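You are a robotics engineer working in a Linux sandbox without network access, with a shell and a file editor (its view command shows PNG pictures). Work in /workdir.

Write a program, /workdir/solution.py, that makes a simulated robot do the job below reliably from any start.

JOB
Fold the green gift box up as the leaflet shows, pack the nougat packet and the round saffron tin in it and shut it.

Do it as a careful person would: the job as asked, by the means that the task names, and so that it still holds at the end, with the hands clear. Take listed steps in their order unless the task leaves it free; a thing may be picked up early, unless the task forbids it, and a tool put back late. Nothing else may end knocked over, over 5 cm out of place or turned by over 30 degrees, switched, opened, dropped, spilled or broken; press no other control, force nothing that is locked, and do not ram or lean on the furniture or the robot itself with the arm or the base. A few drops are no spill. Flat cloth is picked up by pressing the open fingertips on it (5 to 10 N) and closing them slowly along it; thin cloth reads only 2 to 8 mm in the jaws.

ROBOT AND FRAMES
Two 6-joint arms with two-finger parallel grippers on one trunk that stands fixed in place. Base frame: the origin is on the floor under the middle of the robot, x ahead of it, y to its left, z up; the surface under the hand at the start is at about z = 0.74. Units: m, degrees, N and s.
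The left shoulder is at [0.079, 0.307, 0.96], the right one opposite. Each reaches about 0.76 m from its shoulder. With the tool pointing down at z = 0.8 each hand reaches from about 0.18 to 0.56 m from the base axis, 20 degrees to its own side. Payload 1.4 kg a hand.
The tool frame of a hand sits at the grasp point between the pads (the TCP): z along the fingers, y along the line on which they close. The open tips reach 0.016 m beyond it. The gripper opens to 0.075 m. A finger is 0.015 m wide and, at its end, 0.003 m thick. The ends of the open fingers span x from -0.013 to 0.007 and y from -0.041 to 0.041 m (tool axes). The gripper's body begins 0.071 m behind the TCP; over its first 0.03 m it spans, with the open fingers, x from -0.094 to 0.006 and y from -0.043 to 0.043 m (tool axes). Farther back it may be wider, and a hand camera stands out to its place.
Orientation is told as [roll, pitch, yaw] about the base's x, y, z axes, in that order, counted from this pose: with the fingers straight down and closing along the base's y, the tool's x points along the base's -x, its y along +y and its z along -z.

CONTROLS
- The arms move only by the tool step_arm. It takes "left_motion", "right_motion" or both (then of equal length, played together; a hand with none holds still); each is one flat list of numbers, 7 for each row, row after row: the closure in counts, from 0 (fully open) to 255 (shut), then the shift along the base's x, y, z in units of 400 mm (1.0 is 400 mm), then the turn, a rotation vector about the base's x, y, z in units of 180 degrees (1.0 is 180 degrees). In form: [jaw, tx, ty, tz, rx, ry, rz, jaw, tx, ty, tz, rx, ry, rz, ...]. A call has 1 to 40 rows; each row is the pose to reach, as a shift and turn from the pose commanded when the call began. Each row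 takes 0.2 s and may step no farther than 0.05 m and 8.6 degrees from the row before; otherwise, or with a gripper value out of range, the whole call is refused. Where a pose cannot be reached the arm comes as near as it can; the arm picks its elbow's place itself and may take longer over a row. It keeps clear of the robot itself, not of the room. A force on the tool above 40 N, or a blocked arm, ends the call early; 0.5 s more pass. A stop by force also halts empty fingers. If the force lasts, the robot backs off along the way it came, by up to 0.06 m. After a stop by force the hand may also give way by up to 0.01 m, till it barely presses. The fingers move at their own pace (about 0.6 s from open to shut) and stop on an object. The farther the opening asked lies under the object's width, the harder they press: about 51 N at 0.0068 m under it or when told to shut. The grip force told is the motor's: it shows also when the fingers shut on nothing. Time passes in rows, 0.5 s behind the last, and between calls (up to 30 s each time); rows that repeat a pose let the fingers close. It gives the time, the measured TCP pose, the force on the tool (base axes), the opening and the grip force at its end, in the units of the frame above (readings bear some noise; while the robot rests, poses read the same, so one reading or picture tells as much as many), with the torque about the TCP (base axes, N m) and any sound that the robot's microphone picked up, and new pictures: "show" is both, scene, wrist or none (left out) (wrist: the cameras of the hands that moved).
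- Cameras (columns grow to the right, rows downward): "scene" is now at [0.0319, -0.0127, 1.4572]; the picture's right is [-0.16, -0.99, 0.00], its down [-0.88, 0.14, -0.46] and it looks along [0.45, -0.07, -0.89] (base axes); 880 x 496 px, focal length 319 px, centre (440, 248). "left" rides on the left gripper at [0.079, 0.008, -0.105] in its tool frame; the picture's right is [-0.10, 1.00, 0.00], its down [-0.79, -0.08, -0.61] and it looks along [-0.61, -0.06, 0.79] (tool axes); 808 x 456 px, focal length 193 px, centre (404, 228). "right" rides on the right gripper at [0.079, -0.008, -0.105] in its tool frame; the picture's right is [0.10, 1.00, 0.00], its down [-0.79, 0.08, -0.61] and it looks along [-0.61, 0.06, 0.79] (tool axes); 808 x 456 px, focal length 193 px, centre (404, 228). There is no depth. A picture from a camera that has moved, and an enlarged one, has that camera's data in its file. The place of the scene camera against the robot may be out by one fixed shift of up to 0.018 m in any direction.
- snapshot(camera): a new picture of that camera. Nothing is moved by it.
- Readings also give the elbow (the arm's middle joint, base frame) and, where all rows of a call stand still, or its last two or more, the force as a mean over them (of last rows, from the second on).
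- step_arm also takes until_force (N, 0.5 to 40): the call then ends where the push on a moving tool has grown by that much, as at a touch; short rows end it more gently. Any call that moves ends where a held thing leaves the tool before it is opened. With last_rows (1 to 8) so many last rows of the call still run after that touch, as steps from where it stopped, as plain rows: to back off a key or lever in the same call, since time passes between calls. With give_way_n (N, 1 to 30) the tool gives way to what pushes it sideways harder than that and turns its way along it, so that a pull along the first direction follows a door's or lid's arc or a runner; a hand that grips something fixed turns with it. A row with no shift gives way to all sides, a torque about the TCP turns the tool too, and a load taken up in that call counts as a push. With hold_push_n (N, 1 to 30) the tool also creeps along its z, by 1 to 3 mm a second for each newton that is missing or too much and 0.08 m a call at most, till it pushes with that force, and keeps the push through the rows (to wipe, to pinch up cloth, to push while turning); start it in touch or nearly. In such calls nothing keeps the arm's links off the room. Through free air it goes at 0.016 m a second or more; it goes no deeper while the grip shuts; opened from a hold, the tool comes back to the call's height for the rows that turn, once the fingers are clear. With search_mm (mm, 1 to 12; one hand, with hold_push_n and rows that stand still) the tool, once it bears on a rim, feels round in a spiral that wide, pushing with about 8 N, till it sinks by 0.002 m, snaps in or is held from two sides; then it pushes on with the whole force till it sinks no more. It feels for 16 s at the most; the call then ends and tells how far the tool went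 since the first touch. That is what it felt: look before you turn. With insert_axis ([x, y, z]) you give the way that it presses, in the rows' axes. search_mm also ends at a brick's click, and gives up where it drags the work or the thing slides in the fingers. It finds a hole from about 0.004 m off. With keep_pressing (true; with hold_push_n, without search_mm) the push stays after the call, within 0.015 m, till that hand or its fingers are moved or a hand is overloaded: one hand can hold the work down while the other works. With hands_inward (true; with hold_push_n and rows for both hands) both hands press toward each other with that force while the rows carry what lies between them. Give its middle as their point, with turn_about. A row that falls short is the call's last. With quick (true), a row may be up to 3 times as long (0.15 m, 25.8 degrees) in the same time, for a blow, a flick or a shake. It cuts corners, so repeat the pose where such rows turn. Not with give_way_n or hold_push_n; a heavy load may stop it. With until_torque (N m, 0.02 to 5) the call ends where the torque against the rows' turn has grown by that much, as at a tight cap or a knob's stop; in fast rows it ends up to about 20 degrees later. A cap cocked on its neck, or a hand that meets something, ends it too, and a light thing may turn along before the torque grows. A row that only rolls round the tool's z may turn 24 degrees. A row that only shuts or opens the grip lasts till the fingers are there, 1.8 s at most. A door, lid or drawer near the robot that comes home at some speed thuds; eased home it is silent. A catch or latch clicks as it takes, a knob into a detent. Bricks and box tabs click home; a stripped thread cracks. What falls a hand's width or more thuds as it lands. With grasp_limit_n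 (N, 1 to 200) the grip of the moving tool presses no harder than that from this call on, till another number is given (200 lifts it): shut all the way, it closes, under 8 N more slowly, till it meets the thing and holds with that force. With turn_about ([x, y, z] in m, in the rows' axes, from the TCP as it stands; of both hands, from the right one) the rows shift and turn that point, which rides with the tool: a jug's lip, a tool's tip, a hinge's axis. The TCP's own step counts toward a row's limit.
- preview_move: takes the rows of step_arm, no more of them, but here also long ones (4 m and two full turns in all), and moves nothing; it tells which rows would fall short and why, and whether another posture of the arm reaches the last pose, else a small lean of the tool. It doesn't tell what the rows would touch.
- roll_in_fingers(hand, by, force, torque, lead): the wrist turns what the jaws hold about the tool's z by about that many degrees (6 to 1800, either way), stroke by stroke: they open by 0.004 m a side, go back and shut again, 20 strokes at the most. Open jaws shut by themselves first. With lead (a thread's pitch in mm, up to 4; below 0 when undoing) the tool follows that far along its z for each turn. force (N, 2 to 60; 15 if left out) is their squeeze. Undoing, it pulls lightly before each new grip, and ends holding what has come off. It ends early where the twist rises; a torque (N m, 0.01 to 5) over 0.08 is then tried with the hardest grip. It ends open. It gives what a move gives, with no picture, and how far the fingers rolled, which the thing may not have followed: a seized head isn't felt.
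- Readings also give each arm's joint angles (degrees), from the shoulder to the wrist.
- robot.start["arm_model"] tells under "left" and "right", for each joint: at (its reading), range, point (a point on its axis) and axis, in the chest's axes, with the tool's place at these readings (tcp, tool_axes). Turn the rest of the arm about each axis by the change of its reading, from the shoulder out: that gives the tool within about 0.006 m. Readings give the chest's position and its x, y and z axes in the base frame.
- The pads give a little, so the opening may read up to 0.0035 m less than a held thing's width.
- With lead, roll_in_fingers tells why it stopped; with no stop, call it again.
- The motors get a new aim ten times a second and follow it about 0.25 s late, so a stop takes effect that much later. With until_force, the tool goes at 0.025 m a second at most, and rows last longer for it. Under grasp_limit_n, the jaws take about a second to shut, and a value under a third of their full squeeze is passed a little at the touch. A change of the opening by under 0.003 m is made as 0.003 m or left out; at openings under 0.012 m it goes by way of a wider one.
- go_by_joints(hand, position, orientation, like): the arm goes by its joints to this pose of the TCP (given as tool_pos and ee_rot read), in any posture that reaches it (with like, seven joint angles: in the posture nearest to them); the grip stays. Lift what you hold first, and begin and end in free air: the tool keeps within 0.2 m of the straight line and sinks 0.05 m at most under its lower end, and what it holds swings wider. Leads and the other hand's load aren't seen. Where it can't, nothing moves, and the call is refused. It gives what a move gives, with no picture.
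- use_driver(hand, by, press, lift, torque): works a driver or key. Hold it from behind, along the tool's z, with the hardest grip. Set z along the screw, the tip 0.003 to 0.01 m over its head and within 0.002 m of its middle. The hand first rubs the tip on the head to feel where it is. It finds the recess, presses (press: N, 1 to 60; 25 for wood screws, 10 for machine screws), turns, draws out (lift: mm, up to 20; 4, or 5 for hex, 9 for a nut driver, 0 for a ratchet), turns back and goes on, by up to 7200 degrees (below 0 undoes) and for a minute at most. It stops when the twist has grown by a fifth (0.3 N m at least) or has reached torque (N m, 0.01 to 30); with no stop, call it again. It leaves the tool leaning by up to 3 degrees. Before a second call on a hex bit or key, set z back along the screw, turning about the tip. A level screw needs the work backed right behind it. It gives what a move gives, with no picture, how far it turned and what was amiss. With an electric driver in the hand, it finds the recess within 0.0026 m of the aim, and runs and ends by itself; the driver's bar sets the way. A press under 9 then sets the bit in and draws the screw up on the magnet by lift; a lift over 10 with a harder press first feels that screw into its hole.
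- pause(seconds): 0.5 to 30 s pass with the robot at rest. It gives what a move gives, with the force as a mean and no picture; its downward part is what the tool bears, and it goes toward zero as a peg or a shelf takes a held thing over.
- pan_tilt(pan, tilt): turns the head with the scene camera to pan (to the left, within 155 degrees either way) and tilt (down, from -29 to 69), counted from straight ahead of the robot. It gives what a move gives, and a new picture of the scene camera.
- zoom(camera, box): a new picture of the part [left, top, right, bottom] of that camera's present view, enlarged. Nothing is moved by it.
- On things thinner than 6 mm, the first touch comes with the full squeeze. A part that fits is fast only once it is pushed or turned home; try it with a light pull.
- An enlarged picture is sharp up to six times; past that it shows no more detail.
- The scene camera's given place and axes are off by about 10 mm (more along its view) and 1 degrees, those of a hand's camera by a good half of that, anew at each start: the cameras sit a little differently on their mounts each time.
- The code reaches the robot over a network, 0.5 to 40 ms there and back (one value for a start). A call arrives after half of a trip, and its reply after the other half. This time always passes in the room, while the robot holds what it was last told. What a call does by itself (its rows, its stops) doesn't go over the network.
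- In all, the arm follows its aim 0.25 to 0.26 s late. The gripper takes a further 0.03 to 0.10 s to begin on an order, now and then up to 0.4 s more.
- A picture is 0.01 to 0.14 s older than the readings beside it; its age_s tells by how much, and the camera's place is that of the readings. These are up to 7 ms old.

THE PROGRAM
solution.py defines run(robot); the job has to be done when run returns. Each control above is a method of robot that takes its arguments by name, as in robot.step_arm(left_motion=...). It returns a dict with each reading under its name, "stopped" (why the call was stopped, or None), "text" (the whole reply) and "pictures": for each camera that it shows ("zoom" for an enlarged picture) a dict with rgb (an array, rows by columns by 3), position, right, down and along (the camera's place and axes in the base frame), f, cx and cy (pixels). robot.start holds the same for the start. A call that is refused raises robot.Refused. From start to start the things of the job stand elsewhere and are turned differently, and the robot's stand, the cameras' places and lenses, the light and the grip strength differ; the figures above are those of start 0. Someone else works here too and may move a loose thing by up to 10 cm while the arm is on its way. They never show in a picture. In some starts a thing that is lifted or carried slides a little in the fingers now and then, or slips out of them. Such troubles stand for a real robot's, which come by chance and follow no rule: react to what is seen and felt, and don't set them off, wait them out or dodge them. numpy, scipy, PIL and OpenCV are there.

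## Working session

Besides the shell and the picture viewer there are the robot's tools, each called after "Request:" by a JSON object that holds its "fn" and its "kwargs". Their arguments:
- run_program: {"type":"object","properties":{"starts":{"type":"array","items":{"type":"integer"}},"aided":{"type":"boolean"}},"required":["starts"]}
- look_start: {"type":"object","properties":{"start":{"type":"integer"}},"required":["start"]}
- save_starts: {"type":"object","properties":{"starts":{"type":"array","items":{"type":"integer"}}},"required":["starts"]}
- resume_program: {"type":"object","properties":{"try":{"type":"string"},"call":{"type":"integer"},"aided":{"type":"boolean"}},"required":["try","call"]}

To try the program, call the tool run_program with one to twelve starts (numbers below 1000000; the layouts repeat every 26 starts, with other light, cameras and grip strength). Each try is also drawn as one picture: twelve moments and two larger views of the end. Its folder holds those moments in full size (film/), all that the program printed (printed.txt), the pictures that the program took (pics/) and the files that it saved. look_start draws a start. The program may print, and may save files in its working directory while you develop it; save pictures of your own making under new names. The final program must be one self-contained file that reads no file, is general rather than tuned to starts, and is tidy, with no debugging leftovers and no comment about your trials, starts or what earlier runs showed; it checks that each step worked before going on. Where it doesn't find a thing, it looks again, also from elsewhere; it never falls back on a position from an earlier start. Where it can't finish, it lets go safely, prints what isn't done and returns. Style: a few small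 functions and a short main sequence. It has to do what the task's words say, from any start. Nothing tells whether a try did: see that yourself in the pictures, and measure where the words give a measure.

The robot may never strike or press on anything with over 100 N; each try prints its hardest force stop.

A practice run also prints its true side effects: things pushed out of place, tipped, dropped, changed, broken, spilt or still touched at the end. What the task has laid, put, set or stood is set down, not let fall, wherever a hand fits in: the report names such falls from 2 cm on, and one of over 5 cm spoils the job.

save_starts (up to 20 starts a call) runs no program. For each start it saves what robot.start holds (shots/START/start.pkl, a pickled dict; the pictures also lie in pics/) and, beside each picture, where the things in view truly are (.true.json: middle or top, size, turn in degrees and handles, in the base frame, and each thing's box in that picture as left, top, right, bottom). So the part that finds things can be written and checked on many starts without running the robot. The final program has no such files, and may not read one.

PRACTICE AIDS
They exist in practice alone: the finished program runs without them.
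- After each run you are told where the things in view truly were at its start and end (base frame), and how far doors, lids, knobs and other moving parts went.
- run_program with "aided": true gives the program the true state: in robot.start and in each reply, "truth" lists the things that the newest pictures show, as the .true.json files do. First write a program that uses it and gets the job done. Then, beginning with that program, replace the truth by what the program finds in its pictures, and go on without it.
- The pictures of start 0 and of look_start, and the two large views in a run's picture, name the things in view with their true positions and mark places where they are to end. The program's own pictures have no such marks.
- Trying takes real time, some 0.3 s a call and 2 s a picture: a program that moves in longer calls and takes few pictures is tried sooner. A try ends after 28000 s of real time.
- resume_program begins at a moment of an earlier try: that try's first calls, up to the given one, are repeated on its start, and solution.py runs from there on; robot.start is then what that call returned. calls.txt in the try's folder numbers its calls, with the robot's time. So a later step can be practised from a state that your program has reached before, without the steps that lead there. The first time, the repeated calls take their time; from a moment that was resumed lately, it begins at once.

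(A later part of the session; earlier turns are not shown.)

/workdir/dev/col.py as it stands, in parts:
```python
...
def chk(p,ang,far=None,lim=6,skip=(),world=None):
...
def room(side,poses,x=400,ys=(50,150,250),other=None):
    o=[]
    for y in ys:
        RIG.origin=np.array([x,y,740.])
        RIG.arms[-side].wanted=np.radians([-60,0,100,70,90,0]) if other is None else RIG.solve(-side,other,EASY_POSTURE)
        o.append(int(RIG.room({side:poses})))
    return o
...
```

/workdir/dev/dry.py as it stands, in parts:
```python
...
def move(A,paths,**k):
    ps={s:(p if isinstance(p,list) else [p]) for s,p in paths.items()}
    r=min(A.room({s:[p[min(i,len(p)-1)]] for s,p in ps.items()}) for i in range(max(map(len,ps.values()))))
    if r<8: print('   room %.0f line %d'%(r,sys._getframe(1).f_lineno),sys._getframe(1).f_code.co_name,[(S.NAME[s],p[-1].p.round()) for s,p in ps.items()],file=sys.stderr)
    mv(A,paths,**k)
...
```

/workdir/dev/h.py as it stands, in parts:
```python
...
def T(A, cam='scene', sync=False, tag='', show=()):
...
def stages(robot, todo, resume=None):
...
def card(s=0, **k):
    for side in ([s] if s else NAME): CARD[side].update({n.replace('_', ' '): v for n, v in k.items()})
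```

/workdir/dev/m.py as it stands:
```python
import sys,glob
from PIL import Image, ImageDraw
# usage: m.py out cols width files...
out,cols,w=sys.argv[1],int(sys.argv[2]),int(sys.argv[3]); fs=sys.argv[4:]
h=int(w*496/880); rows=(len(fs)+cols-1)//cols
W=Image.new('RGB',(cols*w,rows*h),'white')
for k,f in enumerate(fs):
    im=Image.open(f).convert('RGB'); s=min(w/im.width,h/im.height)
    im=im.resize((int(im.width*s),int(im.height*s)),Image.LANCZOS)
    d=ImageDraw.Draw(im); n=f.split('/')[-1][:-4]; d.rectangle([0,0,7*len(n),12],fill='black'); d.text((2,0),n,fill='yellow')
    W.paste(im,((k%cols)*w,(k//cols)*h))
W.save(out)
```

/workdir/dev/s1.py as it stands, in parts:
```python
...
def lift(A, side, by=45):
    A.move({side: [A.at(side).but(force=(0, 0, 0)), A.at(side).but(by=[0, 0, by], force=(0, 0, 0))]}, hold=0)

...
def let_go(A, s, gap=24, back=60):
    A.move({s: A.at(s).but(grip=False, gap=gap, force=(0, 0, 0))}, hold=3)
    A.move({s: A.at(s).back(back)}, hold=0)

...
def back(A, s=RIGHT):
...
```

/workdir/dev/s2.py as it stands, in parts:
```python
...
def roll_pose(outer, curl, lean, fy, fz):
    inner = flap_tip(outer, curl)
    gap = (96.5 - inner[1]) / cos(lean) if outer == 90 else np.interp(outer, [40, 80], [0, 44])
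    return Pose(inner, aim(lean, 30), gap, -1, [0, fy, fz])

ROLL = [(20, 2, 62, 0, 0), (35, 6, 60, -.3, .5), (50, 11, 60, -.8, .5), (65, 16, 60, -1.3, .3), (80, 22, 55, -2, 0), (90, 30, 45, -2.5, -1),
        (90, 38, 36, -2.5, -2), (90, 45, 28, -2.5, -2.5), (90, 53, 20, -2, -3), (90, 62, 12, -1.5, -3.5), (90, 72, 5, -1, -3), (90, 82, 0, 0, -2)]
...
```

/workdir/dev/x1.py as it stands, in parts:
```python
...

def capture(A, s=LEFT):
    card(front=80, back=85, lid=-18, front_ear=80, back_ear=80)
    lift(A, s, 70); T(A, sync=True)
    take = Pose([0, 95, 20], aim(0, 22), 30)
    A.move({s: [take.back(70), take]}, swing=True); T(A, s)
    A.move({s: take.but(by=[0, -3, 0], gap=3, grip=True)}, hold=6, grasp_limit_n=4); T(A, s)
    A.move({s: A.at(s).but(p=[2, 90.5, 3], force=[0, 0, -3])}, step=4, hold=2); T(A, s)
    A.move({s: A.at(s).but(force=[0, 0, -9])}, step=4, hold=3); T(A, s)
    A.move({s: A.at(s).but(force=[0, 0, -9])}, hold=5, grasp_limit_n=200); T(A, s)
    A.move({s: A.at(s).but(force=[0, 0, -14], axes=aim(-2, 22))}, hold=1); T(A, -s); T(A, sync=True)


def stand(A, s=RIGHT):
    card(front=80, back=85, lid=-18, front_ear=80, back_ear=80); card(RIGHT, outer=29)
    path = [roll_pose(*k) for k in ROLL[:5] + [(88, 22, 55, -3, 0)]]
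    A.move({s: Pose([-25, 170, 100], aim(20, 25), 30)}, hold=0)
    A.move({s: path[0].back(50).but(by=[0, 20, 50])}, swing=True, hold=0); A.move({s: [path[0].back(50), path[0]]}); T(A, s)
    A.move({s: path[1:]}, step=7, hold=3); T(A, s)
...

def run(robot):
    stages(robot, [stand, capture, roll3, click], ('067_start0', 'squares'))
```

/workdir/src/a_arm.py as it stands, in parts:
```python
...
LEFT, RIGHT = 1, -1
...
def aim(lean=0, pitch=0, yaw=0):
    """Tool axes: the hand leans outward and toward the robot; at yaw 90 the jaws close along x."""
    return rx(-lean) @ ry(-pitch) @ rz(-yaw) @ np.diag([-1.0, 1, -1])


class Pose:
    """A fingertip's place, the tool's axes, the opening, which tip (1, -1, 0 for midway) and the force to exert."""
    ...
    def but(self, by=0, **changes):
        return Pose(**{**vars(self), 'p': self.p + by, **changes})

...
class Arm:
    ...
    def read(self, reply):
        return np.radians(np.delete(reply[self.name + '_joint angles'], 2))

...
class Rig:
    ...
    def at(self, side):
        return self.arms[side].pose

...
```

Request:
{"fn": "resume_program", "kwargs": {"try": "067_start0", "call": 245, "aided": true}}

```text
start 0: the program ran to its end; ended at 548 s after 43 calls; force stops 0; side effects: gift box left back ear is still touched; gift box right inner is still touched; picture: runs/069_start0/film.png
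truly, at the start (base frame, m): green gift box middle [0.345, 0.05, 0.741], turned -90.0 degrees; nougat packet middle [0.385, -0.315, 0.756], turned -75.0 degrees; green gift box inside top [0.349, 0.05, 0.743], turned -90.0 degrees; round saffron tin middle [0.296, -0.338, 0.756], turned -75.0 degrees; sweets board middle [0.339, -0.327, 0.744], turned -75.0 degrees; green gift box left inner wall middle [0.345, 0.238, 0.741], turned to 0.0 degrees (shut 90.0, open 0.0); green gift box left wall top middle [0.345, 0.206, 0.741], turned to 0.0 degrees (shut 90.0, open 0.0); green gift box right inner wall middle [0.345, -0.138, 0.741], turned to 0.0 degrees (shut 90.0, open 0.0); green gift box left outer wall middle [0.345, 0.173, 0.741], turned to -0.0 degrees (shut 90.0, open 0.0); green gift box right wall top middle [0.345, -0.106, 0.741], turned to 0.0 degrees (shut 90.0, open 0.0); green gift box left front ear middle [0.26, 0.165, 0.741], turned to -0.0 degrees (shut 90.0, open 0.0); green gift box right outer wall middle [0.345, -0.073, 0.741], turned to -0.0 degrees (shut 90.0, open 0.0); green gift box left back ear middle [0.43, 0.165, 0.741], turned to 0.0 degrees (shut 90.0, open 0.0); green gift box right back ear middle [0.43, -0.065, 0.741], turned to 0.0 degrees (shut 90.0, open 0.0); green gift box right front ear middle [0.26, -0.065, 0.741], turned to -0.0 degrees (shut 90.0, open 0.0); green gift box right lid wing middle [0.516, -0.054, 0.741], turned to 0.0 degrees (shut 90.0, open 0.0)
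truly, at the end (base frame, m): green gift box middle [0.391, 0.138, 0.741], turned -81.0 degrees; green gift box inside top [0.395, 0.139, 0.743], turned -81.0 degrees; green gift box left back ear middle [0.407, 0.232, 0.769], turned to 89.1 degrees (shut 90.0, open 0.0); green gift box left outer wall middle [0.371, 0.259, 0.742], turned to 0.0 degrees (shut 90.0, open 0.0); green gift box left front ear middle [0.336, 0.232, 0.773], turned to 62.4 degrees (shut 90.0, open 0.0); green gift box right inner wall middle [0.406, 0.045, 0.805], turned to 75.1 degrees (shut 90.0, open 0.0); green gift box right front ear middle [0.37, 0.04, 0.773], turned to 82.3 degrees (shut 90.0, open 0.0); green gift box right wall top middle [0.411, 0.017, 0.796], turned to 33.4 degrees (shut 90.0, open 0.0); green gift box left wall top middle [0.366, 0.292, 0.742], turned to 0.5 degrees (shut 90.0, open 0.0); green gift box right outer wall middle [0.409, 0.031, 0.767], turned to 60.0 degrees (shut 90.0, open 0.0); green gift box right back ear middle [0.436, 0.054, 0.769], turned to 88.4 degrees (shut 90.0, open 0.0); green gift box left inner wall middle [0.36, 0.324, 0.742], turned to -0.0 degrees (shut 90.0, open 0.0); green gift box back wall middle [0.446, 0.147, 0.771], turned to 91.7 degrees (shut 90.0, open 0.0); green gift box front wall middle [0.331, 0.128, 0.77], turned to 81.0 degrees (shut 90.0, open 0.0); green gift box right lid wing middle [0.481, 0.048, 0.853], turned to -3.1 degrees (shut 90.0, open 0.0); green gift box left lid wing middle [0.446, 0.252, 0.853], turned to 0.0 degrees (shut 90.0, open 0.0)
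truly, parts that move: green gift box left inner wall turns from 90 (shut) to 0 (open) degrees: 0 at the start, 0 to 0 on the way, -0 at the end; green gift box left wall top turns from 90 (shut) to 0 (open) degrees: 0 at the start, 0 to 0.5 on the way, 0.5 at the end; green gift box right inner wall turns from 90 (shut) to 0 (open) degrees: 0 at the start, 0 to 120.4 on the way, 75.1 at the end; green gift box left outer wall turns from 90 (shut) to 0 (open) degrees: -0 at the start, -0 to 0.1 on the way, 0 at the end; green gift box right wall top turns from 90 (shut) to 0 (open) degrees: 0 at the start, 0 to 60.2 on the way, 33.4 at the end; green gift box left front ear turns from 90 (shut) to 0 (open) degrees: -0 at the start, -0 to 76 on the way, 62.4 at the end; green gift box right outer wall turns from 90 (shut) to 0 (open) degrees: -0 at the start, -0 to 91 on the way, 60 at the end; green gift box left back ear turns from 90 (shut) to 0 (open) degrees: 0 at the start, 0 to 89.1 on the way, 89.1 at the end
 LBE=79 LFE=76 RBE=82 RFE=78 RLW=-3 ROW=46 RWT=8 box [3. 2. 1.] 2.0 tilt 0 | l[-0. -1.  1.] w60 r[-3. -0. -3.] w11
T257  BW=84 FW=78 LBE=79 LFE=76 RBE=82 RFE=78 RLW=-3 ROW=46 RWT=8 box [0. 0. 1.] 0.0 tilt 0 | l[-1.  0. -0.] w30 r[-3.  0. -3.] w11
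T259  BW=84 FW=78 L=-21 LBE=87 LFE=76 RBE=82 RFE=78 ROW=46 RWT=7 box [ 2. -1.  2.] 2.0 tilt 0 | l[1. 0. 0.] w2 r[-3.  0. -3.] w11
T261  BW=92 FW=78 LBE=87 LFE=64 RBE=88 RFE=78 RLW=-3 ROW=46 RWT=7 box [8. 0. 1.] 3.0 tilt 0 | l[3. 1. 2.] w3 r[-3.  1. -3.] w11
T263  BW=92 FW=78 LBE=88 LFE=62 RBE=88 RFE=78 RLW=-3 ROW=46 RWT=7 box [8. 0. 1.] 3.0 tilt 0 | l[ 2.  1. -1.] w3 r[-3.  1. -3.] w11
T265  BW=92 FW=78 LBE=88 LFE=62 RBE=88 RFE=78 RLW=-3 ROW=46 RWT=7 box [8. 0. 2.] 3.0 tilt 0 | l[ 2.  1. -1.] w2 r[-3.  1. -3.] w11
T267  BW=92 FW=78 LBE=88 LFE=62 RBE=88 RFE=78 RLW=-3 ROW=46 RWT=7 box [8. 0. 1.] 3.0 tilt 0 | l[ 1.  1. -1.] w2 r[-4.  1. -3.] w11
T268  BW=92 FW=78 LBE=88 LFE=62 RBE=88 RFE=78 RLW=-3 ROW=46 RWT=7 box [8. 0. 1.] 3.0 tilt 0 | l[ 1.  1. -1.] w2 r[-4.  1. -3.] w11
== capture ends at call 268
T270  BW=92 FW=78 LBE=88 LFE=62 RBE=88 RFE=80 RLW=-3 ROW=58 RWT=8 box [0. 0. 1.] 0.0 tilt 0 | l[ 0.  1. -2.] w2 r[ 1. -1.  3.] w11
T272  BW=92 FW=78 LBE=88 LFE=62 RBE=89 RFE=85 RIW=2 RLW=-3 ROW=75 RWT=9 box [0. 0. 1.] 0.0 tilt 0 | l[ 0.  1. -2.] w2 r[-1. -1.  0.] w28
T274  BW=92 FW=78 LBE=88 LFE=62 RBE=90 RFE=92 RIW=14 RLW=-3 ROW=90 RWT=41 box [0. 0. 1.] 0.0 tilt 0 | l[ 1.  1. -1.] w2 r[-1. -3.  6.] w55
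T276  BW=92 FW=78 LBE=88 LFE=62 RBE=90 RFE=95 RIW=21 RLW=-3 ROW=90 RWT=60 box [0. 0. 1.] 0.0 tilt 0 | l[ 0.  2. -1.] w2 r[-0. -3.  6.] w52
T278  BW=92 FW=78 LBE=89 LFE=62 RBE=104 RFE=95 RIW=54 RLW=-3 ROW=91 RWT=58 box [0. 0. 1.] 0.0 tilt 0 | l[ 1.  0. -1.] w2 r[ 1. -5.  7.] w45
T280  BW=92 FW=78 LBE=89 LFE=62 RBE=99 RFE=94 RIW=93 RLW=-3 ROW=91 RWT=57 box [0. 0. 1.] 0.0 tilt 0 | l[ 1. -0. -1.] w2 r[ 4. -6.  9.] w26
T282  BW=92 FW=79 LBE=89 LFE=62 RBE=95 RFE=92 RIW=108 RLW=-3 ROW=91 RWT=53 box [0. 0. 1.] 0.0 tilt 0 | l[ 1. -0. -1.] w2 r[ 6. -5. 11.] w19
== roll3 ends at call 282
T284  BW=92 FW=80 LBE=89 LFE=62 RBE=90 RFE=91 RIW=118 RLW=-3 ROW=90 RWT=58 box [0. 0. 1.] 0.0 tilt 0 | l[ 1. -0. -1.] w2 r[ 4. -2. -1.] w13
T287  BW=92 FW=81 LBE=89 LFE=62 RBE=88 RFE=82 RIW=75 RLW=-3 ROW=60 RWT=33 box [-1.  0.  1.] -1.0 tilt 0 | l[ 1. -0. -1.] w2 r[ 3.  1. -1.] w35
T288  BW=92 FW=81 LBE=89 LFE=62 RBE=88 RFE=82 RIW=75 RLW=-3 ROW=60 RWT=33 box [-1.  0.  1.] -1.0 tilt 0 | l[ 1. -0. -1.] w2 r[ 3.  1. -1.] w35
== click ends at call 288
```

```bash
cd /workdir && python3 - <<'E'
s=open('dev/x1.py').read()
s=s[:s.index('def run(')]+'''
def capture(A, s=LEFT):
    card(front=80, back=85, lid=-18, front_ear=80, back_ear=80)
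    for x in (-18, 0):
        lift(A, s, 70); T(A, sync=True)
        take = Pose([x, 95, 20], aim(0, 22), 30)
        A.move({s: [take.back(70), take]}, swing=True)
        A.move({s: take.but(by=[0, -3, 0], gap=3, grip=True)}, hold=6, grasp_limit_n=4); T(A, s)
        A.move({s: A.at(s).but(p=[x * 0.7, 90.5, 3], force=[0, 0, -3])}, step=4, hold=2); T(A, s)
        if x: A.move({s: A.at(s).but(force=(0, 0, 0), grip=False, gap=25)}, hold=3)
    A.move({s: A.at(s).but(force=[0, 0, -9])}, step=4, hold=3)
    A.move({s: A.at(s).but(force=[0, 0, -9])}, hold=5, grasp_limit_n=200)
    A.move({s: A.at(s).but(force=[0, 0, -14], axes=aim(-2, 22))}, hold=1); T(A, sync=True)

def run(robot):
    stages(robot, [capture, roll3, click], ('069_start0', 'stand'))
'''
open('dev/x1.py','w').write(s)
E
./b.sh src/a_arm.py src/b_card.py dev/h.py dev/s1.py dev/s2.py dev/x1.py && python3 dev/dry.py; grep == runs/069_start0/printed.txt
```

```text
== stand ends at call 253
== capture ends at call 268
== roll3 ends at call 282
== click ends at call 288[345, 50, 740.0]
   room 8 line 441 let_go [('right', array([-41.,  90.,  77.]))]
ok
```

Request:
{"fn": "resume_program", "kwargs": {"try": "069_start0", "call": 253, "aided": true}}

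```text
start 0: the program ran to its end; ended at 558 s after 40 calls; force stops 1, the hardest at 59 N; side effects: gift box left front ear is still touched; gift box left back ear is still touched; gift box right side is still touched; gift box right inner is still touched; picture: runs/070_start0/film.png
truly, at the start (base frame, m): green gift box middle [0.345, 0.05, 0.741], turned -90.0 degrees; nougat packet middle [0.385, -0.315, 0.756], turned -75.0 degrees; green gift box inside top [0.349, 0.05, 0.743], turned -90.0 degrees; round saffron tin middle [0.296, -0.338, 0.756], turned -75.0 degrees; sweets board middle [0.339, -0.327, 0.744], turned -75.0 degrees; green gift box left inner wall middle [0.345, 0.238, 0.741], turned to 0.0 degrees (shut 90.0, open 0.0); green gift box left wall top middle [0.345, 0.206, 0.741], turned to 0.0 degrees (shut 90.0, open 0.0); green gift box right inner wall middle [0.345, -0.138, 0.741], turned to 0.0 degrees (shut 90.0, open 0.0); green gift box left outer wall middle [0.345, 0.173, 0.741], turned to -0.0 degrees (shut 90.0, open 0.0); green gift box right wall top middle [0.345, -0.106, 0.741], turned to 0.0 degrees (shut 90.0, open 0.0); green gift box left front ear middle [0.26, 0.165, 0.741], turned to -0.0 degrees (shut 90.0, open 0.0); green gift box right outer wall middle [0.345, -0.073, 0.741], turned to -0.0 degrees (shut 90.0, open 0.0); green gift box left back ear middle [0.43, 0.165, 0.741], turned to 0.0 degrees (shut 90.0, open 0.0); green gift box right back ear middle [0.43, -0.065, 0.741], turned to 0.0 degrees (shut 90.0, open 0.0); green gift box right front ear middle [0.26, -0.065, 0.741], turned to -0.0 degrees (shut 90.0, open 0.0); green gift box right lid wing middle [0.516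, -0.054, 0.741], turned to 0.0 degrees (shut 90.0, open 0.0)
truly, at the end (base frame, m): green gift box middle [0.388, 0.132, 0.742], turned -83.0 degrees; green gift box inside top [0.392, 0.132, 0.743], turned -83.0 degrees; green gift box right outer wall middle [0.399, 0.039, 0.771], turned to 90.2 degrees (shut 90.0, open 0.0); green gift box right front ear middle [0.368, 0.039, 0.769], turned to 89.7 degrees (shut 90.0, open 0.0); green gift box right inner wall middle [0.398, 0.047, 0.775], turned to 117.9 degrees (shut 90.0, open 0.0); green gift box left back ear middle [0.408, 0.226, 0.769], turned to 88.4 degrees (shut 90.0, open 0.0); green gift box left front ear middle [0.347, 0.219, 0.769], turned to 88.2 degrees (shut 90.0, open 0.0); green gift box left outer wall middle [0.374, 0.254, 0.742], turned to 0.2 degrees (shut 90.0, open 0.0); green gift box right wall top middle [0.398, 0.043, 0.802], turned to 58.3 degrees (shut 90.0, open 0.0); green gift box right back ear middle [0.429, 0.046, 0.769], turned to 89.7 degrees (shut 90.0, open 0.0); green gift box left wall top middle [0.37, 0.287, 0.742], turned to 0.5 degrees (shut 90.0, open 0.0); green gift box front wall middle [0.332, 0.126, 0.771], turned to 91.4 degrees (shut 90.0, open 0.0); green gift box left inner wall middle [0.366, 0.319, 0.742], turned to -0.0 degrees (shut 90.0, open 0.0); green gift box back wall middle [0.443, 0.138, 0.771], turned to 91.5 degrees (shut 90.0, open 0.0); green gift box left lid wing middle [0.45, 0.244, 0.853], turned to -1.2 degrees (shut 90.0, open 0.0); green gift box right lid wing middle [0.474, 0.038, 0.853], turned to -3.1 degrees (shut 90.0, open 0.0)
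truly, parts that move: green gift box left inner wall turns from 90 (shut) to 0 (open) degrees: 0 at the start, 0 to 0 on the way, -0 at the end; green gift box left wall top turns from 90 (shut) to 0 (open) degrees: 0 at the start, 0 to 0.5 on the way, 0.5 at the end; green gift box right inner wall turns from 90 (shut) to 0 (open) degrees: 0 at the start, 0 to 119.6 on the way, 117.9 at the end; green gift box left outer wall turns from 90 (shut) to 0 (open) degrees: -0 at the start, -0 to 0.2 on the way, 0.2 at the end; green gift box right wall top turns from 90 (shut) to 0 (open) degrees: 0 at the start, 0 to 61.4 on the way, 58.3 at the end; green gift box left front ear turns from 90 (shut) to 0 (open) degrees: -0 at the start, -0 to 89.1 on the way, 88.2 at the end; green gift box right outer wall turns from 90 (shut) to 0 (open) degrees: -0 at the start, -0 to 91 on the way, 90.2 at the end; green gift box left back ear turns from 90 (shut) to 0 (open) degrees: 0 at the start, 0 to 89.1 on the way, 88.4 at the end
. -3.] w11
T260  BW=87 FW=91 LBE=76 LFE=86 RBE=83 RFE=87 RLW=-3 ROW=45 RWT=7 box [-1. -1.  1.] -3.0 tilt 0 | l[4. 2. 4.] w3 r[-3.  1. -3.] w11
T263  BW=87 FW=86 LBE=74 LFE=76 RBE=83 RFE=82 RLW=-3 ROW=46 RWT=7 box [ 0. -3.  1.] -3.0 tilt 0 | l[4. 2. 2.] w25 r[-3.  1. -3.] w11
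T266  BW=87 FW=84 LBE=88 LFE=87 RBE=83 RFE=81 RLW=-3 ROW=46 RWT=7 box [3. 0. 2.] 2.0 tilt 0 | l[ 1. -1. -1.] w2 r[-4.  1. -3.] w11
T268  BW=91 FW=92 LBE=88 LFE=88 RBE=88 RFE=88 RLW=-3 ROW=46 RWT=7 box [ 3. -1.  2.] 2.0 tilt 0 | l[2. 0. 2.] w3 r[-4.  1. -3.] w11
T272  BW=92 FW=92 LBE=88 LFE=88 RBE=88 RFE=88 RLW=-3 ROW=46 RWT=7 box [ 3. -1.  1.] 2.0 tilt 0 | l[ 0.  1. -1.] w2 r[-4.  1. -2.] w11
== capture ends at call 272
T274  BW=92 FW=92 LBE=88 LFE=88 RBE=88 RFE=88 RLW=-3 ROW=59 RWT=8 box [0. 0. 1.] 0.0 tilt 0 | l[ 1.  1. -0.] w2 r[ 1. -2.  4.] w11
T276  BW=92 FW=92 LBE=88 LFE=88 RBE=89 RFE=89 RIW=2 RLW=-3 ROW=76 RWT=9 box [0. 0. 1.] 0.0 tilt 0 | l[ 0.  1. -1.] w2 r[ 0. -2.  5.] w27
T278  BW=92 FW=92 LBE=88 LFE=88 RBE=90 RFE=90 RIW=13 RLW=-3 ROW=90 RWT=40 box [0. 0. 1.] 0.0 tilt 0 | l[ 1.  1. -1.] w2 r[ 1. -3.  8.] w55
T280  BW=92 FW=92 LBE=88 LFE=88 RBE=90 RFE=90 RIW=21 RLW=-3 ROW=90 RWT=61 box [0. 0. 1.] 0.0 tilt 0 | l[ 1.  1. -1.] w2 r[ 2. -4.  5.] w53
T282  BW=92 FW=92 LBE=89 LFE=89 RBE=94 RFE=94 RIW=52 RLW=-3 ROW=90 RWT=56 box [0. 0. 1.] 0.0 tilt 0 | l[ 1.  0. -0.] w2 r[ 2. -6. 11.] w45
  !283 ['stopped in row 5 (right hand): the held thing left the tool; the commanded pose is now the measured one']
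  !284 ['stopped in row 1 (right hand): the held thing left the tool; the commanded pose is now the measured one']
T286  BW=92 FW=91 LBE=89 LFE=89 RBE=90 RFE=90 RIW=98 RLW=-3 ROW=90 RWT=60 box [0. 0. 1.] 0.0 tilt 0 | l[1. 0. 0.] w2 r[ 5. -5.  5.] w23
T288  BW=92 FW=91 LBE=89 LFE=89 RBE=90 RFE=90 RIW=118 RLW=-3 ROW=90 RWT=61 box [0. 0. 1.] 0.0 tilt 0 | l[ 1.  0. -0.] w2 r[ 7. -0.  5.] w8
== roll3 ends at call 288
T290  BW=92 FW=91 LBE=89 LFE=89 RBE=90 RFE=90 RIW=118 RLW=-3 ROW=90 RWT=61 box [0. 0. 1.] 0.0 tilt 0 | l[ 1.  0. -0.] w2 r[ 4. -1.  8.] w8
  !291 ['stops so far: 1, the hardest at 59 N', 'stopped in row 2 (right hand): the force on the tool passed its limit at 59 N (the readings are from after the stop); the commanded pose is now the measured o
FAILED a move ended early: stopped in row 2 (right hand): the force on the tool passed its limit at 59 N (the readings are from after the stop); the commanded pose is now the measured one [('click', 603), ('let_go', 440), ('move', 237)]
```

```bash
cd /workdir && tail -8 runs/070_start0/calls.txt | cut -c1-400; ls runs/070_start0; python3 dev/m.py pics/a.png 2 808 $(ls runs/070_start0/pics/*.png | tail -4) runs/070_start0/film/$(ls runs/070_start0/film | tail -1)  runs/070_start0/film/$(ls runs/070_start0/film | tail -2 | head -1)
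```

```text
286 551.5 s snapshot
287 553.4 s step_arm
288 553.4 s snapshot
289 555.5 s step_arm
290 555.5 s snapshot
291 556.4 s step_arm
292 557.6 s go_by_joints
293 558.3 s go_by_joints
calls.txt
capture.pkl
film
film.png
pics
printed.txt
roll3.pkl
solution.py
```

View /workdir/pics/a.png

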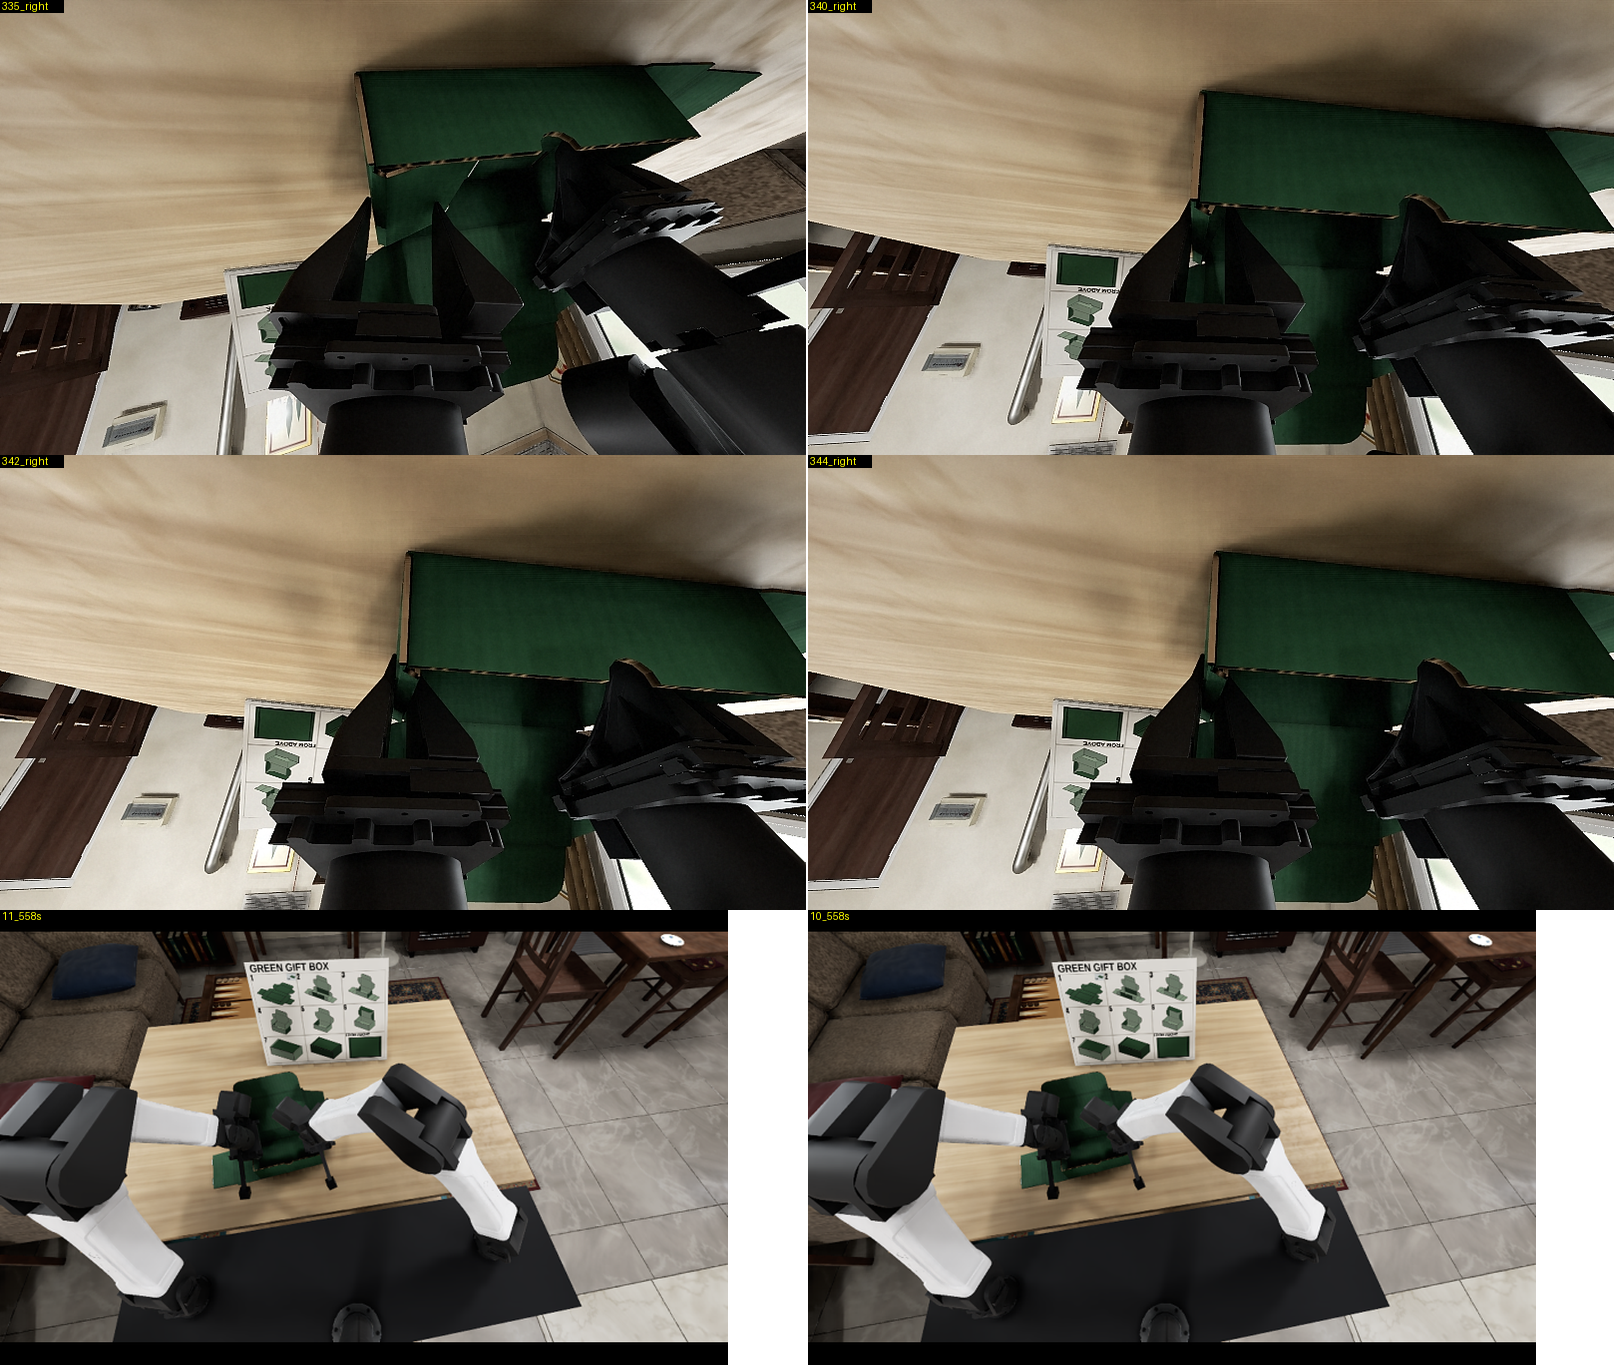

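```bash
cd /workdir && python3 - <<'E'
s=open('dev/x1.py').read()
s=s[:s.index('def run(')]+'''
def roll4(A, s=RIGHT):
    path = [roll_pose(*k) for k in ROLL[2:]]
    A.move({s: [path[0].but(by=[0, 25, 0]), path[0]]}, grasp_limit_n=12)
    A.move({s: path[1:8]}, step=7); T(A, s)
    for gap, z, f in ((30, 30, -5), (22, 22, -7), (15, 15, -8), (9, 9, -8)):
        A.move({s: Pose([-8, 95.5, z], aim(3, 25), gap, 1, [0, 0, f])}, step=4, hold=2); T(A, s)

def click(A, s=RIGHT):
    A.move({s: A.at(s).but(grip=True, force=[0, 0, -10])}, step=4, hold=5); T(A, s)
    let_go(A, s, 35, 70); T(A, s); T(A, sync=True)

def run(robot):
    stages(robot, [roll4, click], ('070_start0', 'capture'))
'''
open('dev/x1.py','w').write(s)
E
./b.sh src/a_arm.py src/b_card.py dev/h.py dev/s1.py dev/s2.py dev/x1.py && python3 dev/dry.py
```

```text
[345, 50, 740.0]
ok
```

Request:
{"fn": "resume_program", "kwargs": {"try": "070_start0", "call": 272, "aided": true}}

```text
start 0: the program ran to its end; ended at 557 s after 17 calls; force stops 0; side effects: gift box left front ear is still touched; gift box left back ear is still touched; gift box right inner is still touched; picture: runs/071_start0/film.png
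truly, at the start (base frame, m): green gift box middle [0.345, 0.05, 0.741], turned -90.0 degrees; nougat packet middle [0.385, -0.315, 0.756], turned -75.0 degrees; green gift box inside top [0.349, 0.05, 0.743], turned -90.0 degrees; round saffron tin middle [0.296, -0.338, 0.756], turned -75.0 degrees; sweets board middle [0.339, -0.327, 0.744], turned -75.0 degrees; green gift box left inner wall middle [0.345, 0.238, 0.741], turned to 0.0 degrees (shut 90.0, open 0.0); green gift box left wall top middle [0.345, 0.206, 0.741], turned to 0.0 degrees (shut 90.0, open 0.0); green gift box right inner wall middle [0.345, -0.138, 0.741], turned to 0.0 degrees (shut 90.0, open 0.0); green gift box left outer wall middle [0.345, 0.173, 0.741], turned to -0.0 degrees (shut 90.0, open 0.0); green gift box right wall top middle [0.345, -0.106, 0.741], turned to 0.0 degrees (shut 90.0, open 0.0); green gift box left front ear middle [0.26, 0.165, 0.741], turned to -0.0 degrees (shut 90.0, open 0.0); green gift box right outer wall middle [0.345, -0.073, 0.741], turned to -0.0 degrees (shut 90.0, open 0.0); green gift box left back ear middle [0.43, 0.165, 0.741], turned to 0.0 degrees (shut 90.0, open 0.0); green gift box right back ear middle [0.43, -0.065, 0.741], turned to 0.0 degrees (shut 90.0, open 0.0); green gift box right front ear middle [0.26, -0.065, 0.741], turned to -0.0 degrees (shut 90.0, open 0.0); green gift box right lid wing middle [0.516, -0.054, 0.741], turned to 0.0 degrees (shut 90.0, open 0.0)
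truly, at the end (base frame, m): green gift box middle [0.386, 0.134, 0.741], turned -84.0 degrees; green gift box inside top [0.39, 0.134, 0.743], turned -84.0 degrees; green gift box left back ear middle [0.408, 0.227, 0.769], turned to 88.9 degrees (shut 90.0, open 0.0); green gift box left front ear middle [0.346, 0.221, 0.769], turned to 88.7 degrees (shut 90.0, open 0.0); green gift box left outer wall middle [0.374, 0.256, 0.742], turned to 0.2 degrees (shut 90.0, open 0.0); green gift box right inner wall middle [0.394, 0.055, 0.807], turned to 68.4 degrees (shut 90.0, open 0.0); green gift box right wall top middle [0.397, 0.025, 0.801], turned to 34.3 degrees (shut 90.0, open 0.0); green gift box right front ear middle [0.365, 0.041, 0.769], turned to 88.8 degrees (shut 90.0, open 0.0); green gift box left wall top middle [0.37, 0.289, 0.742], turned to 0.5 degrees (shut 90.0, open 0.0); green gift box right outer wall middle [0.397, 0.033, 0.77], turned to 73.3 degrees (shut 90.0, open 0.0); green gift box right back ear middle [0.426, 0.047, 0.769], turned to 88.8 degrees (shut 90.0, open 0.0); green gift box left inner wall middle [0.367, 0.321, 0.742], turned to -0.0 degrees (shut 90.0, open 0.0); green gift box front wall middle [0.331, 0.128, 0.771], turned to 91.5 degrees (shut 90.0, open 0.0); green gift box back wall middle [0.442, 0.14, 0.771], turned to 91.6 degrees (shut 90.0, open 0.0); green gift box right lid wing middle [0.471, 0.038, 0.853], turned to -3.1 degrees (shut 90.0, open 0.0); green gift box left lid wing middle [0.449, 0.245, 0.853], turned to -1.2 degrees (shut 90.0, open 0.0)
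truly, parts that move: green gift box left inner wall turns from 90 (shut) to 0 (open) degrees: 0 at the start, 0 to 0 on the way, -0 at the end; green gift box left wall top turns from 90 (shut) to 0 (open) degrees: 0 at the start, 0 to 0.5 on the way, 0.5 at the end; green gift box right inner wall turns from 90 (shut) to 0 (open) degrees: 0 at the start, 0 to 115.2 on the way, 68.4 at the end; green gift box left outer wall turns from 90 (shut) to 0 (open) degrees: -0 at the start, -0 to 0.2 on the way, 0.2 at the end; green gift box right wall top turns from 90 (shut) to 0 (open) degrees: 0 at the start, 0 to 60.2 on the way, 34.3 at the end; green gift box left front ear turns from 90 (shut) to 0 (open) degrees: -0 at the start, -0 to 89.1 on the way, 88.7 at the end; green gift box right outer wall turns from 90 (shut) to 0 (open) degrees: -0 at the start, -0 to 90.6 on the way, 73.3 at the end; green gift box left back ear turns from 90 (shut) to 0 (open) degrees: 0 at the start, 0 to 88.9 on the way, 88.9 at the end
T275  FW=92 LBE=89 LFE=89 RBE=94 RFE=94 RIW=51 RLW=-3 ROW=91 RWT=56 box [0. 0. 1.] 0.0 tilt 0 | l[ 1.  1. -0.] w2 r[ 2. -5. 11.] w45
T277  BW=92 FW=92 LBE=89 LFE=89 RBE=93 RFE=92 RIW=92 ROW=90 RWT=60 box [0. 0. 1.] 0.0 tilt 0 | l[1. 0. 0.] w2 r[ 3. -0. -5.] w29
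T279  BW=92 FW=91 LBE=89 LFE=89 RBE=90 RFE=90 RIW=113 ROW=90 RWT=60 box [0. 0. 1.] 0.0 tilt 0 | l[1. 0. 0.] w2 r[ -8.   7. -18.] w21
T281  BW=92 FW=91 LBE=89 LFE=89 RBE=90 RFE=90 RIW=114 ROW=90 RWT=60 box [0. 0. 1.] 0.0 tilt 0 | l[1. 0. 0.] w2 r[ -9.   1. -13.] w15
T283  BW=92 FW=91 LBE=89 LFE=89 RBE=90 RFE=90 RIW=115 ROW=90 RWT=60 box [0. 0. 1.] 0.0 tilt 0 | l[ 1.  0. -0.] w2 r[-9. -2. -7.] w14
== roll4 ends at call 283
T285  BW=92 FW=91 LBE=89 LFE=89 RBE=90 RFE=90 RIW=115 ROW=90 RWT=60 box [0. 0. 1.] 0.0 tilt 0 | l[ 1.  0. -0.] w2 r[-9. -2. -7.] w13
T288  BW=92 FW=92 LBE=89 LFE=89 RBE=89 RFE=89 RIW=68 ROW=74 RWT=34 box [-1.  0.  1.] 0.0 tilt 0 | l[ 1.  0. -0.] w2 r[ 1.  3. -0.] w35
T289  BW=92 FW=92 LBE=89 LFE=89 RBE=89 RFE=89 RIW=68 ROW=73 RWT=34 box [-1.  0.  1.] 0.0 tilt 0 | l[ 1.  0. -0.] w2 r[ 1.  3. -0.] w35
== click ends at call 289
```

```bash
cd /workdir && python3 - <<'E'
s=open('dev/x1.py').read()
s=s[:s.index('def run(')]+'''
def click(A, s=RIGHT):
    A.move({s: A.at(s)}, hold=5, grasp_limit_n=5); T(A, s); print(A.reply['right_grasp_force'])
    for f in (-5, -9, -13, -17):
        A.move({s: A.at(s).but(force=[0, 0, f])}, step=4, hold=3); T(A, s); print(A.reply['right_grasp_force'], A.reply['right_ft_force'])
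    A.move({s: A.at(s).but(force=[0, 0, 0])}, step=4, hold=3); T(A, s)
    let_go(A, s, 35, 70); T(A, s); T(A, sync=True)

def run(robot):
    stages(robot, [click], ('070_start0', 'roll3'))
'''
open('dev/x1.py','w').write(s)
E
./b.sh src/a_arm.py src/b_card.py dev/h.py dev/s1.py dev/s2.py dev/x1.py && python3 dev/dry.py
```

```text
[345, 50, 740.0]
ok
```

Request:
{"fn": "resume_program", "kwargs": {"try": "070_start0", "call": 288, "aided": true}}

```text
start 0: the program ran to its end; ended at 567 s after 16 calls; force stops 0; side effects: gift box left front ear is still touched; gift box left back ear is still touched; picture: runs/072_start0/film.png
truly, at the start (base frame, m): green gift box middle [0.345, 0.05, 0.741], turned -90.0 degrees; nougat packet middle [0.385, -0.315, 0.756], turned -75.0 degrees; green gift box inside top [0.349, 0.05, 0.743], turned -90.0 degrees; round saffron tin middle [0.296, -0.338, 0.756], turned -75.0 degrees; sweets board middle [0.339, -0.327, 0.744], turned -75.0 degrees; green gift box left inner wall middle [0.345, 0.238, 0.741], turned to 0.0 degrees (shut 90.0, open 0.0); green gift box left wall top middle [0.345, 0.206, 0.741], turned to 0.0 degrees (shut 90.0, open 0.0); green gift box right inner wall middle [0.345, -0.138, 0.741], turned to 0.0 degrees (shut 90.0, open 0.0); green gift box left outer wall middle [0.345, 0.173, 0.741], turned to -0.0 degrees (shut 90.0, open 0.0); green gift box right wall top middle [0.345, -0.106, 0.741], turned to 0.0 degrees (shut 90.0, open 0.0); green gift box left front ear middle [0.26, 0.165, 0.741], turned to -0.0 degrees (shut 90.0, open 0.0); green gift box right outer wall middle [0.345, -0.073, 0.741], turned to -0.0 degrees (shut 90.0, open 0.0);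 green gift box left back ear middle [0.43, 0.165, 0.741], turned to 0.0 degrees (shut 90.0, open 0.0); green gift box right back ear middle [0.43, -0.065, 0.741], turned to 0.0 degrees (shut 90.0, open 0.0); green gift box right front ear middle [0.26, -0.065, 0.741], turned to -0.0 degrees (shut 90.0, open 0.0); green gift box right lid wing middle [0.516, -0.054, 0.741], turned to 0.0 degrees (shut 90.0, open 0.0)
truly, at the end (base frame, m): green gift box middle [0.387, 0.134, 0.741], turned -84.0 degrees; nougat packet middle [0.385, -0.315, 0.756], turned -75.0 degrees; green gift box inside top [0.391, 0.135, 0.743], turned -84.0 degrees; green gift box left back ear middle [0.408, 0.227, 0.769], turned to 89.1 degrees (shut 90.0, open 0.0); green gift box left front ear middle [0.346, 0.221, 0.769], turned to 88.9 degrees (shut 90.0, open 0.0); green gift box left outer wall middle [0.374, 0.257, 0.742], turned to 0.2 degrees (shut 90.0, open 0.0); green gift box right inner wall middle [0.398, 0.031, 0.806], turned to 71.1 degrees (shut 90.0, open 0.0); green gift box left wall top middle [0.37, 0.289, 0.742], turned to 0.5 degrees (shut 90.0, open 0.0); green gift box right front ear middle [0.366, 0.041, 0.769], turned to 87.9 degrees (shut 90.0, open 0.0); green gift box right wall top middle [0.4, 0.005, 0.791], turned to 34.2 degrees (shut 90.0, open 0.0); green gift box right outer wall middle [0.398, 0.023, 0.765], turned to 51.6 degrees (shut 90.0, open 0.0); green gift box left inner wall middle [0.367, 0.321, 0.742], turned to -0.0 degrees (shut 90.0, open 0.0); green gift box right back ear middle [0.427, 0.047, 0.769], turned to 87.9 degrees (shut 90.0, open 0.0); green gift box back wall middle [0.442, 0.14, 0.771], turned to 91.6 degrees (shut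 90.0, open 0.0); green gift box front wall middle [0.331, 0.128, 0.771], turned to 91.5 degrees (shut 90.0, open 0.0); green gift box left lid wing middle [0.449, 0.245, 0.853], turned to -1.2 degrees (shut 90.0, open 0.0)
truly, parts that move: green gift box left inner wall turns from 90 (shut) to 0 (open) degrees: 0 at the start, 0 to 0 on the way, -0 at the end; green gift box left wall top turns from 90 (shut) to 0 (open) degrees: 0 at the start, 0 to 0.5 on the way, 0.5 at the end; green gift box right inner wall turns from 90 (shut) to 0 (open) degrees: 0 at the start, 0 to 118.9 on the way, 71.1 at the end; green gift box left outer wall turns from 90 (shut) to 0 (open) degrees: -0 at the start, -0 to 0.2 on the way, 0.2 at the end; green gift box right wall top turns from 90 (shut) to 0 (open) degrees: 0 at the start, 0 to 61.4 on the way, 34.2 at the end; green gift box left front ear turns from 90 (shut) to 0 (open) degrees: -0 at the start, -0 to 88.9 on the way, 88.9 at the end; green gift box right outer wall turns from 90 (shut) to 0 (open) degrees: -0 at the start, -0 to 90.5 on the way, 51.6 at the end; green gift box left back ear turns from 90 (shut) to 0 (open) degrees: 0 at the start, 0 to 89.1 on the way, 89.1 at the end
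T290  BW=92 FW=91 LBE=89 LFE=89 RBE=90 RFE=90 RIW=118 RLW=-3 ROW=90 RWT=61 box [0. 0. 1.] 0.0 tilt 0 | l[ 1.  0. -0.] w2 r[ 7. -0.  5.] w8
28.7
T292  BW=92 FW=91 LBE=89 LFE=89 RBE=90 RFE=90 RIW=118 RLW=-3 ROW=90 RWT=61 box [0. 0. 1.] 0.0 tilt 0 | l[ 1. -0. -0.] w2 r[6. 0. 4.] w8
28.6 [2.6, 2.7, 3.3]
T294  BW=92 FW=91 LBE=89 LFE=89 RBE=90 RFE=90 RIW=119 RLW=-3 ROW=90 RWT=61 box [0. 0. 1.] 0.0 tilt 0 | l[ 1. -0. -0.] w2 r[ 6. -0.  3.] w8
28.0 [2.9, 3.1, 8.4]
T296  BW=92 FW=91 LBE=89 LFE=89 RBE=90 RFE=90 RIW=119 RLW=-3 ROW=90 RWT=61 box [0. 0. 1.] 0.0 tilt 0 | l[ 1. -0. -0.] w2 r[4. 1. 2.] w8
28.8 [0.1, 1.5, 9.6]
T298  BW=92 FW=91 LBE=89 LFE=89 RBE=90 RFE=90 RIW=119 RLW=-3 ROW=90 RWT=61 box [0. 0. 1.] 0.0 tilt 0 | l[ 1. -0. -0.] w2 r[3. 0. 1.] w8
28.2 [0.6, 1.0, 13.0]
T300  BW=92 FW=91 LBE=89 LFE=89 RBE=90 RFE=90 RIW=119 RLW=-3 ROW=90 RWT=61 box [0. 0. 1.] 0.0 tilt 0 | l[ 1. -0. -0.] w2 r[7. 0. 5.] w8
T303  BW=92 FW=92 LBE=89 LFE=89 RBE=88 RFE=88 RIW=71 ROW=52 RWT=34 box [0. 0. 1.] 0.0 tilt 0 | l[ 1.  0. -0.] w2 r[ 1. -0. -0.] w34
T304  BW=92 FW=92 LBE=89 LFE=89 RBE=88 RFE=88 RIW=71 ROW=52 RWT=34 box [0. 0. 1.] 0.0 tilt 0 | l[ 1.  0. -0.] w2 r[ 1. -0. -0.] w34
== click ends at call 304
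```

```bash
cd /workdir && python3 - <<'E'
s=open('dev/x1.py').read()
s=s[:s.index('def run(')]+'''
def wipe(A, s=RIGHT):
    A.move({s: A.at(s).but(grip=False, gap=13, force=(0, 0, 0), by=[0, 0, 8])}, hold=5, grasp_limit_n=200); T(A, s); print(A.reply['right_grasp_force'])
    A.move({s: A.at(s).but(gap=9)}, hold=5); T(A, s); print(A.reply['right_grasp_force'])
    for f in (-5, -8, -11):
        A.move({s: A.at(s).but(force=[0, 0, f], by=[0, 0, -3])}, step=4, hold=3); T(A, s); print(A.reply['right_grasp_force'], A.reply['right_ft_force'])
    A.move({s: A.at(s).but(force=[0, 0, -3])}, step=4, hold=3); T(A, s)

def click(A, s=RIGHT):
    let_go(A, -s, 30, 90); T(A, s)
    p = Pose([34, -87, 64], aim(48, -5, 90))
    A.move({-s: [p.but(by=[-10, 70, 50]), p.but(by=[0, 10, 18]), p]}); T(A, s)
    for f in (5, 12, 20):
        A.move({-s: p.but(force=[0, 0, -f])}, hold=3); T(A, s)
    A.move({-s: [p, p.but(by=[-10, 70, 50])]})
    let_go(A, s, 35, 70); T(A, s); T(A, sync=True)

def run(robot):
    stages(robot, [wipe, click], ('070_start0', 'roll3'))
'''
open('dev/x1.py','w').write(s)
E
./b.sh src/a_arm.py src/b_card.py dev/h.py dev/s1.py dev/s2.py dev/x1.py && python3 dev/dry.py
```

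```text
[345, 50, 740.0]
   room -29 line 678 click [('left', array([ 34., -87.,  64.]))]
   room -29 line 680 click [('left', array([ 34., -87.,  64.]))]
   room -29 line 680 click [('left', array([ 34., -87.,  64.]))]
   room -29 line 680 click [('left', array([ 34., -87.,  64.]))]
   room -29 line 681 click [('left', array([ 24., -17., 114.]))]
   room -5 line 440 let_go [('right', array([-6., 90., 23.]))]
ok
```

```bash
cd /workdir && cat > /tmp/t.py <<'E'
import sys; sys.path.insert(0,'/workdir/dev')
from col import *
import solution as S, itertools
R=Pose([-6,90,15],aim(0,30),9)
for lean,pitch,yaw in itertools.product((40,50,60,70),(-25,-10,5),(90,0)):
    p=Pose([36,-87,64],aim(lean,pitch,yaw))
    print(lean,pitch,yaw,room(LEFT,[p],385,(132,),R),room(LEFT,[p],385,(132,),R.but(axes=aim(10,30))),chk(p,dict(front=90,back=90,lid=-20,**{'front ear':90,'back ear':90}),lim=3))
E
python3 /tmp/t.py
```

```text
40 -25 90 [-9] [1] lid/f+:-1 tuck/body:-1 lid/body:-1 ~wing/body:-1 lid/cam:-1 tuck/cam:-1
40 -25 0 [3] [6] back/f+:3 lid/f+:-1 ~back ear/f+:3 ~wing/f+:-1 lid/f-:-1 ~back ear/f-:3 ~wing/f-:-1 lid/body:-1 tuck/body:-0 lid/cam:-1 tuck/cam:-1
40 -10 90 [-23] [-9] lid/f+:-1 lid/body:-1 tuck/body:-1 ~wing/body:2 lid/cam:-1
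40 -10 0 [-10] [7] lid/f+:-1 ~wing/f+:2 lid/f-:-1 ~wing/f-:0 lid/body:-1 tuck/body:-1
40 5 90 [-25] [-26] 
40 5 0 [-8] [0] lid/f+:-1 lid/f-:-1 lid/body:-1 tuck/body:-1
50 -25 90 [-4] [10] lid/f+:-1 lid/body:-1 tuck/body:-1 back/cam:2 lid/cam:-1
50 -25 0 [9] [7] back/f+:2 lid/f+:-1 ~back ear/f+:2 ~wing/f+:-1 lid/f-:-1 ~wing/f-:-1 lid/body:-1 tuck/body:-0 lid/cam:-1 tuck/cam:1
50 -10 90 [-16] [-3] lid/f+:-1 lid/body:-1 tuck/body:-1 back/cam:-1 lid/cam:-1
50 -10 0 [6] [4] lid/f+:-1 ~wing/f+:3 lid/f-:-1 ~wing/f-:2 lid/body:-1 tuck/body:-1
50 5 90 [-26] [-20] lid/body:1
50 5 0 [-5] [2] lid/f+:-1 lid/f-:-1 lid/body:-1 tuck/body:-1
60 -25 90 [3] [14] lid/f+:-1 lid/body:-1 tuck/body:-1 back/cam:2 lid/cam:1
60 -25 0 [1] [1] back/f+:1 lid/f+:-1 ~back ear/f+:2 ~wing/f+:-1 lid/f-:-1 ~wing/f-:-1 lid/body:-1 lid/cam:-1
60 -10 90 [-6] [7] lid/f+:-1 lid/body:-1 tuck/body:-1 back/cam:-1 lid/cam:-1 wing/cam:0
60 -10 0 [7] [2] lid/f+:-1 lid/f-:-1 ~wing/f-:3 lid/body:-1 tuck/body:0 wing/body:-1
60 5 90 [-23] [-7] lid/body:-1
60 5 0 [1] [0] lid/f+:-1 lid/f-:-1 lid/body:-1 tuck/body:-1 wing/body:-1
70 -25 90 [9] [9] lid/f+:-1 ~back ear/f+:3 lid/f-:1 lid/body:-1 tuck/body:-1 wing/body:1 table/cam:-2 back/cam:2
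70 -25 0 [-99] [-99] back/f+:-1 lid/f+:-1 ~back ear/f+:2 ~wing/f+:-1 back/f-:3 lid/f-:-1 ~wing/f-:-1 lid/body:-1 lid/cam:-1
70 -10 90 [1] [13] lid/f+:-1 lid/body:-1 tuck/body:-1 wing/body:-1 table/cam:3 floor/cam:1 back/cam:-1 lid/cam:-1
70 -10 0 [5] [2] back/f+:1 lid/f+:-1 ~back ear/f+:3 lid/f-:-1 back/body:-1 lid/body:-1 wing/body:-1
70 5 90 [-12] [9] lid/body:-1 floor/cam:1
70 5 0 [2] [0] lid/f+:-1 lid/f-:-1 back/body:-1 lid/body:-1 wing/body:-1
```

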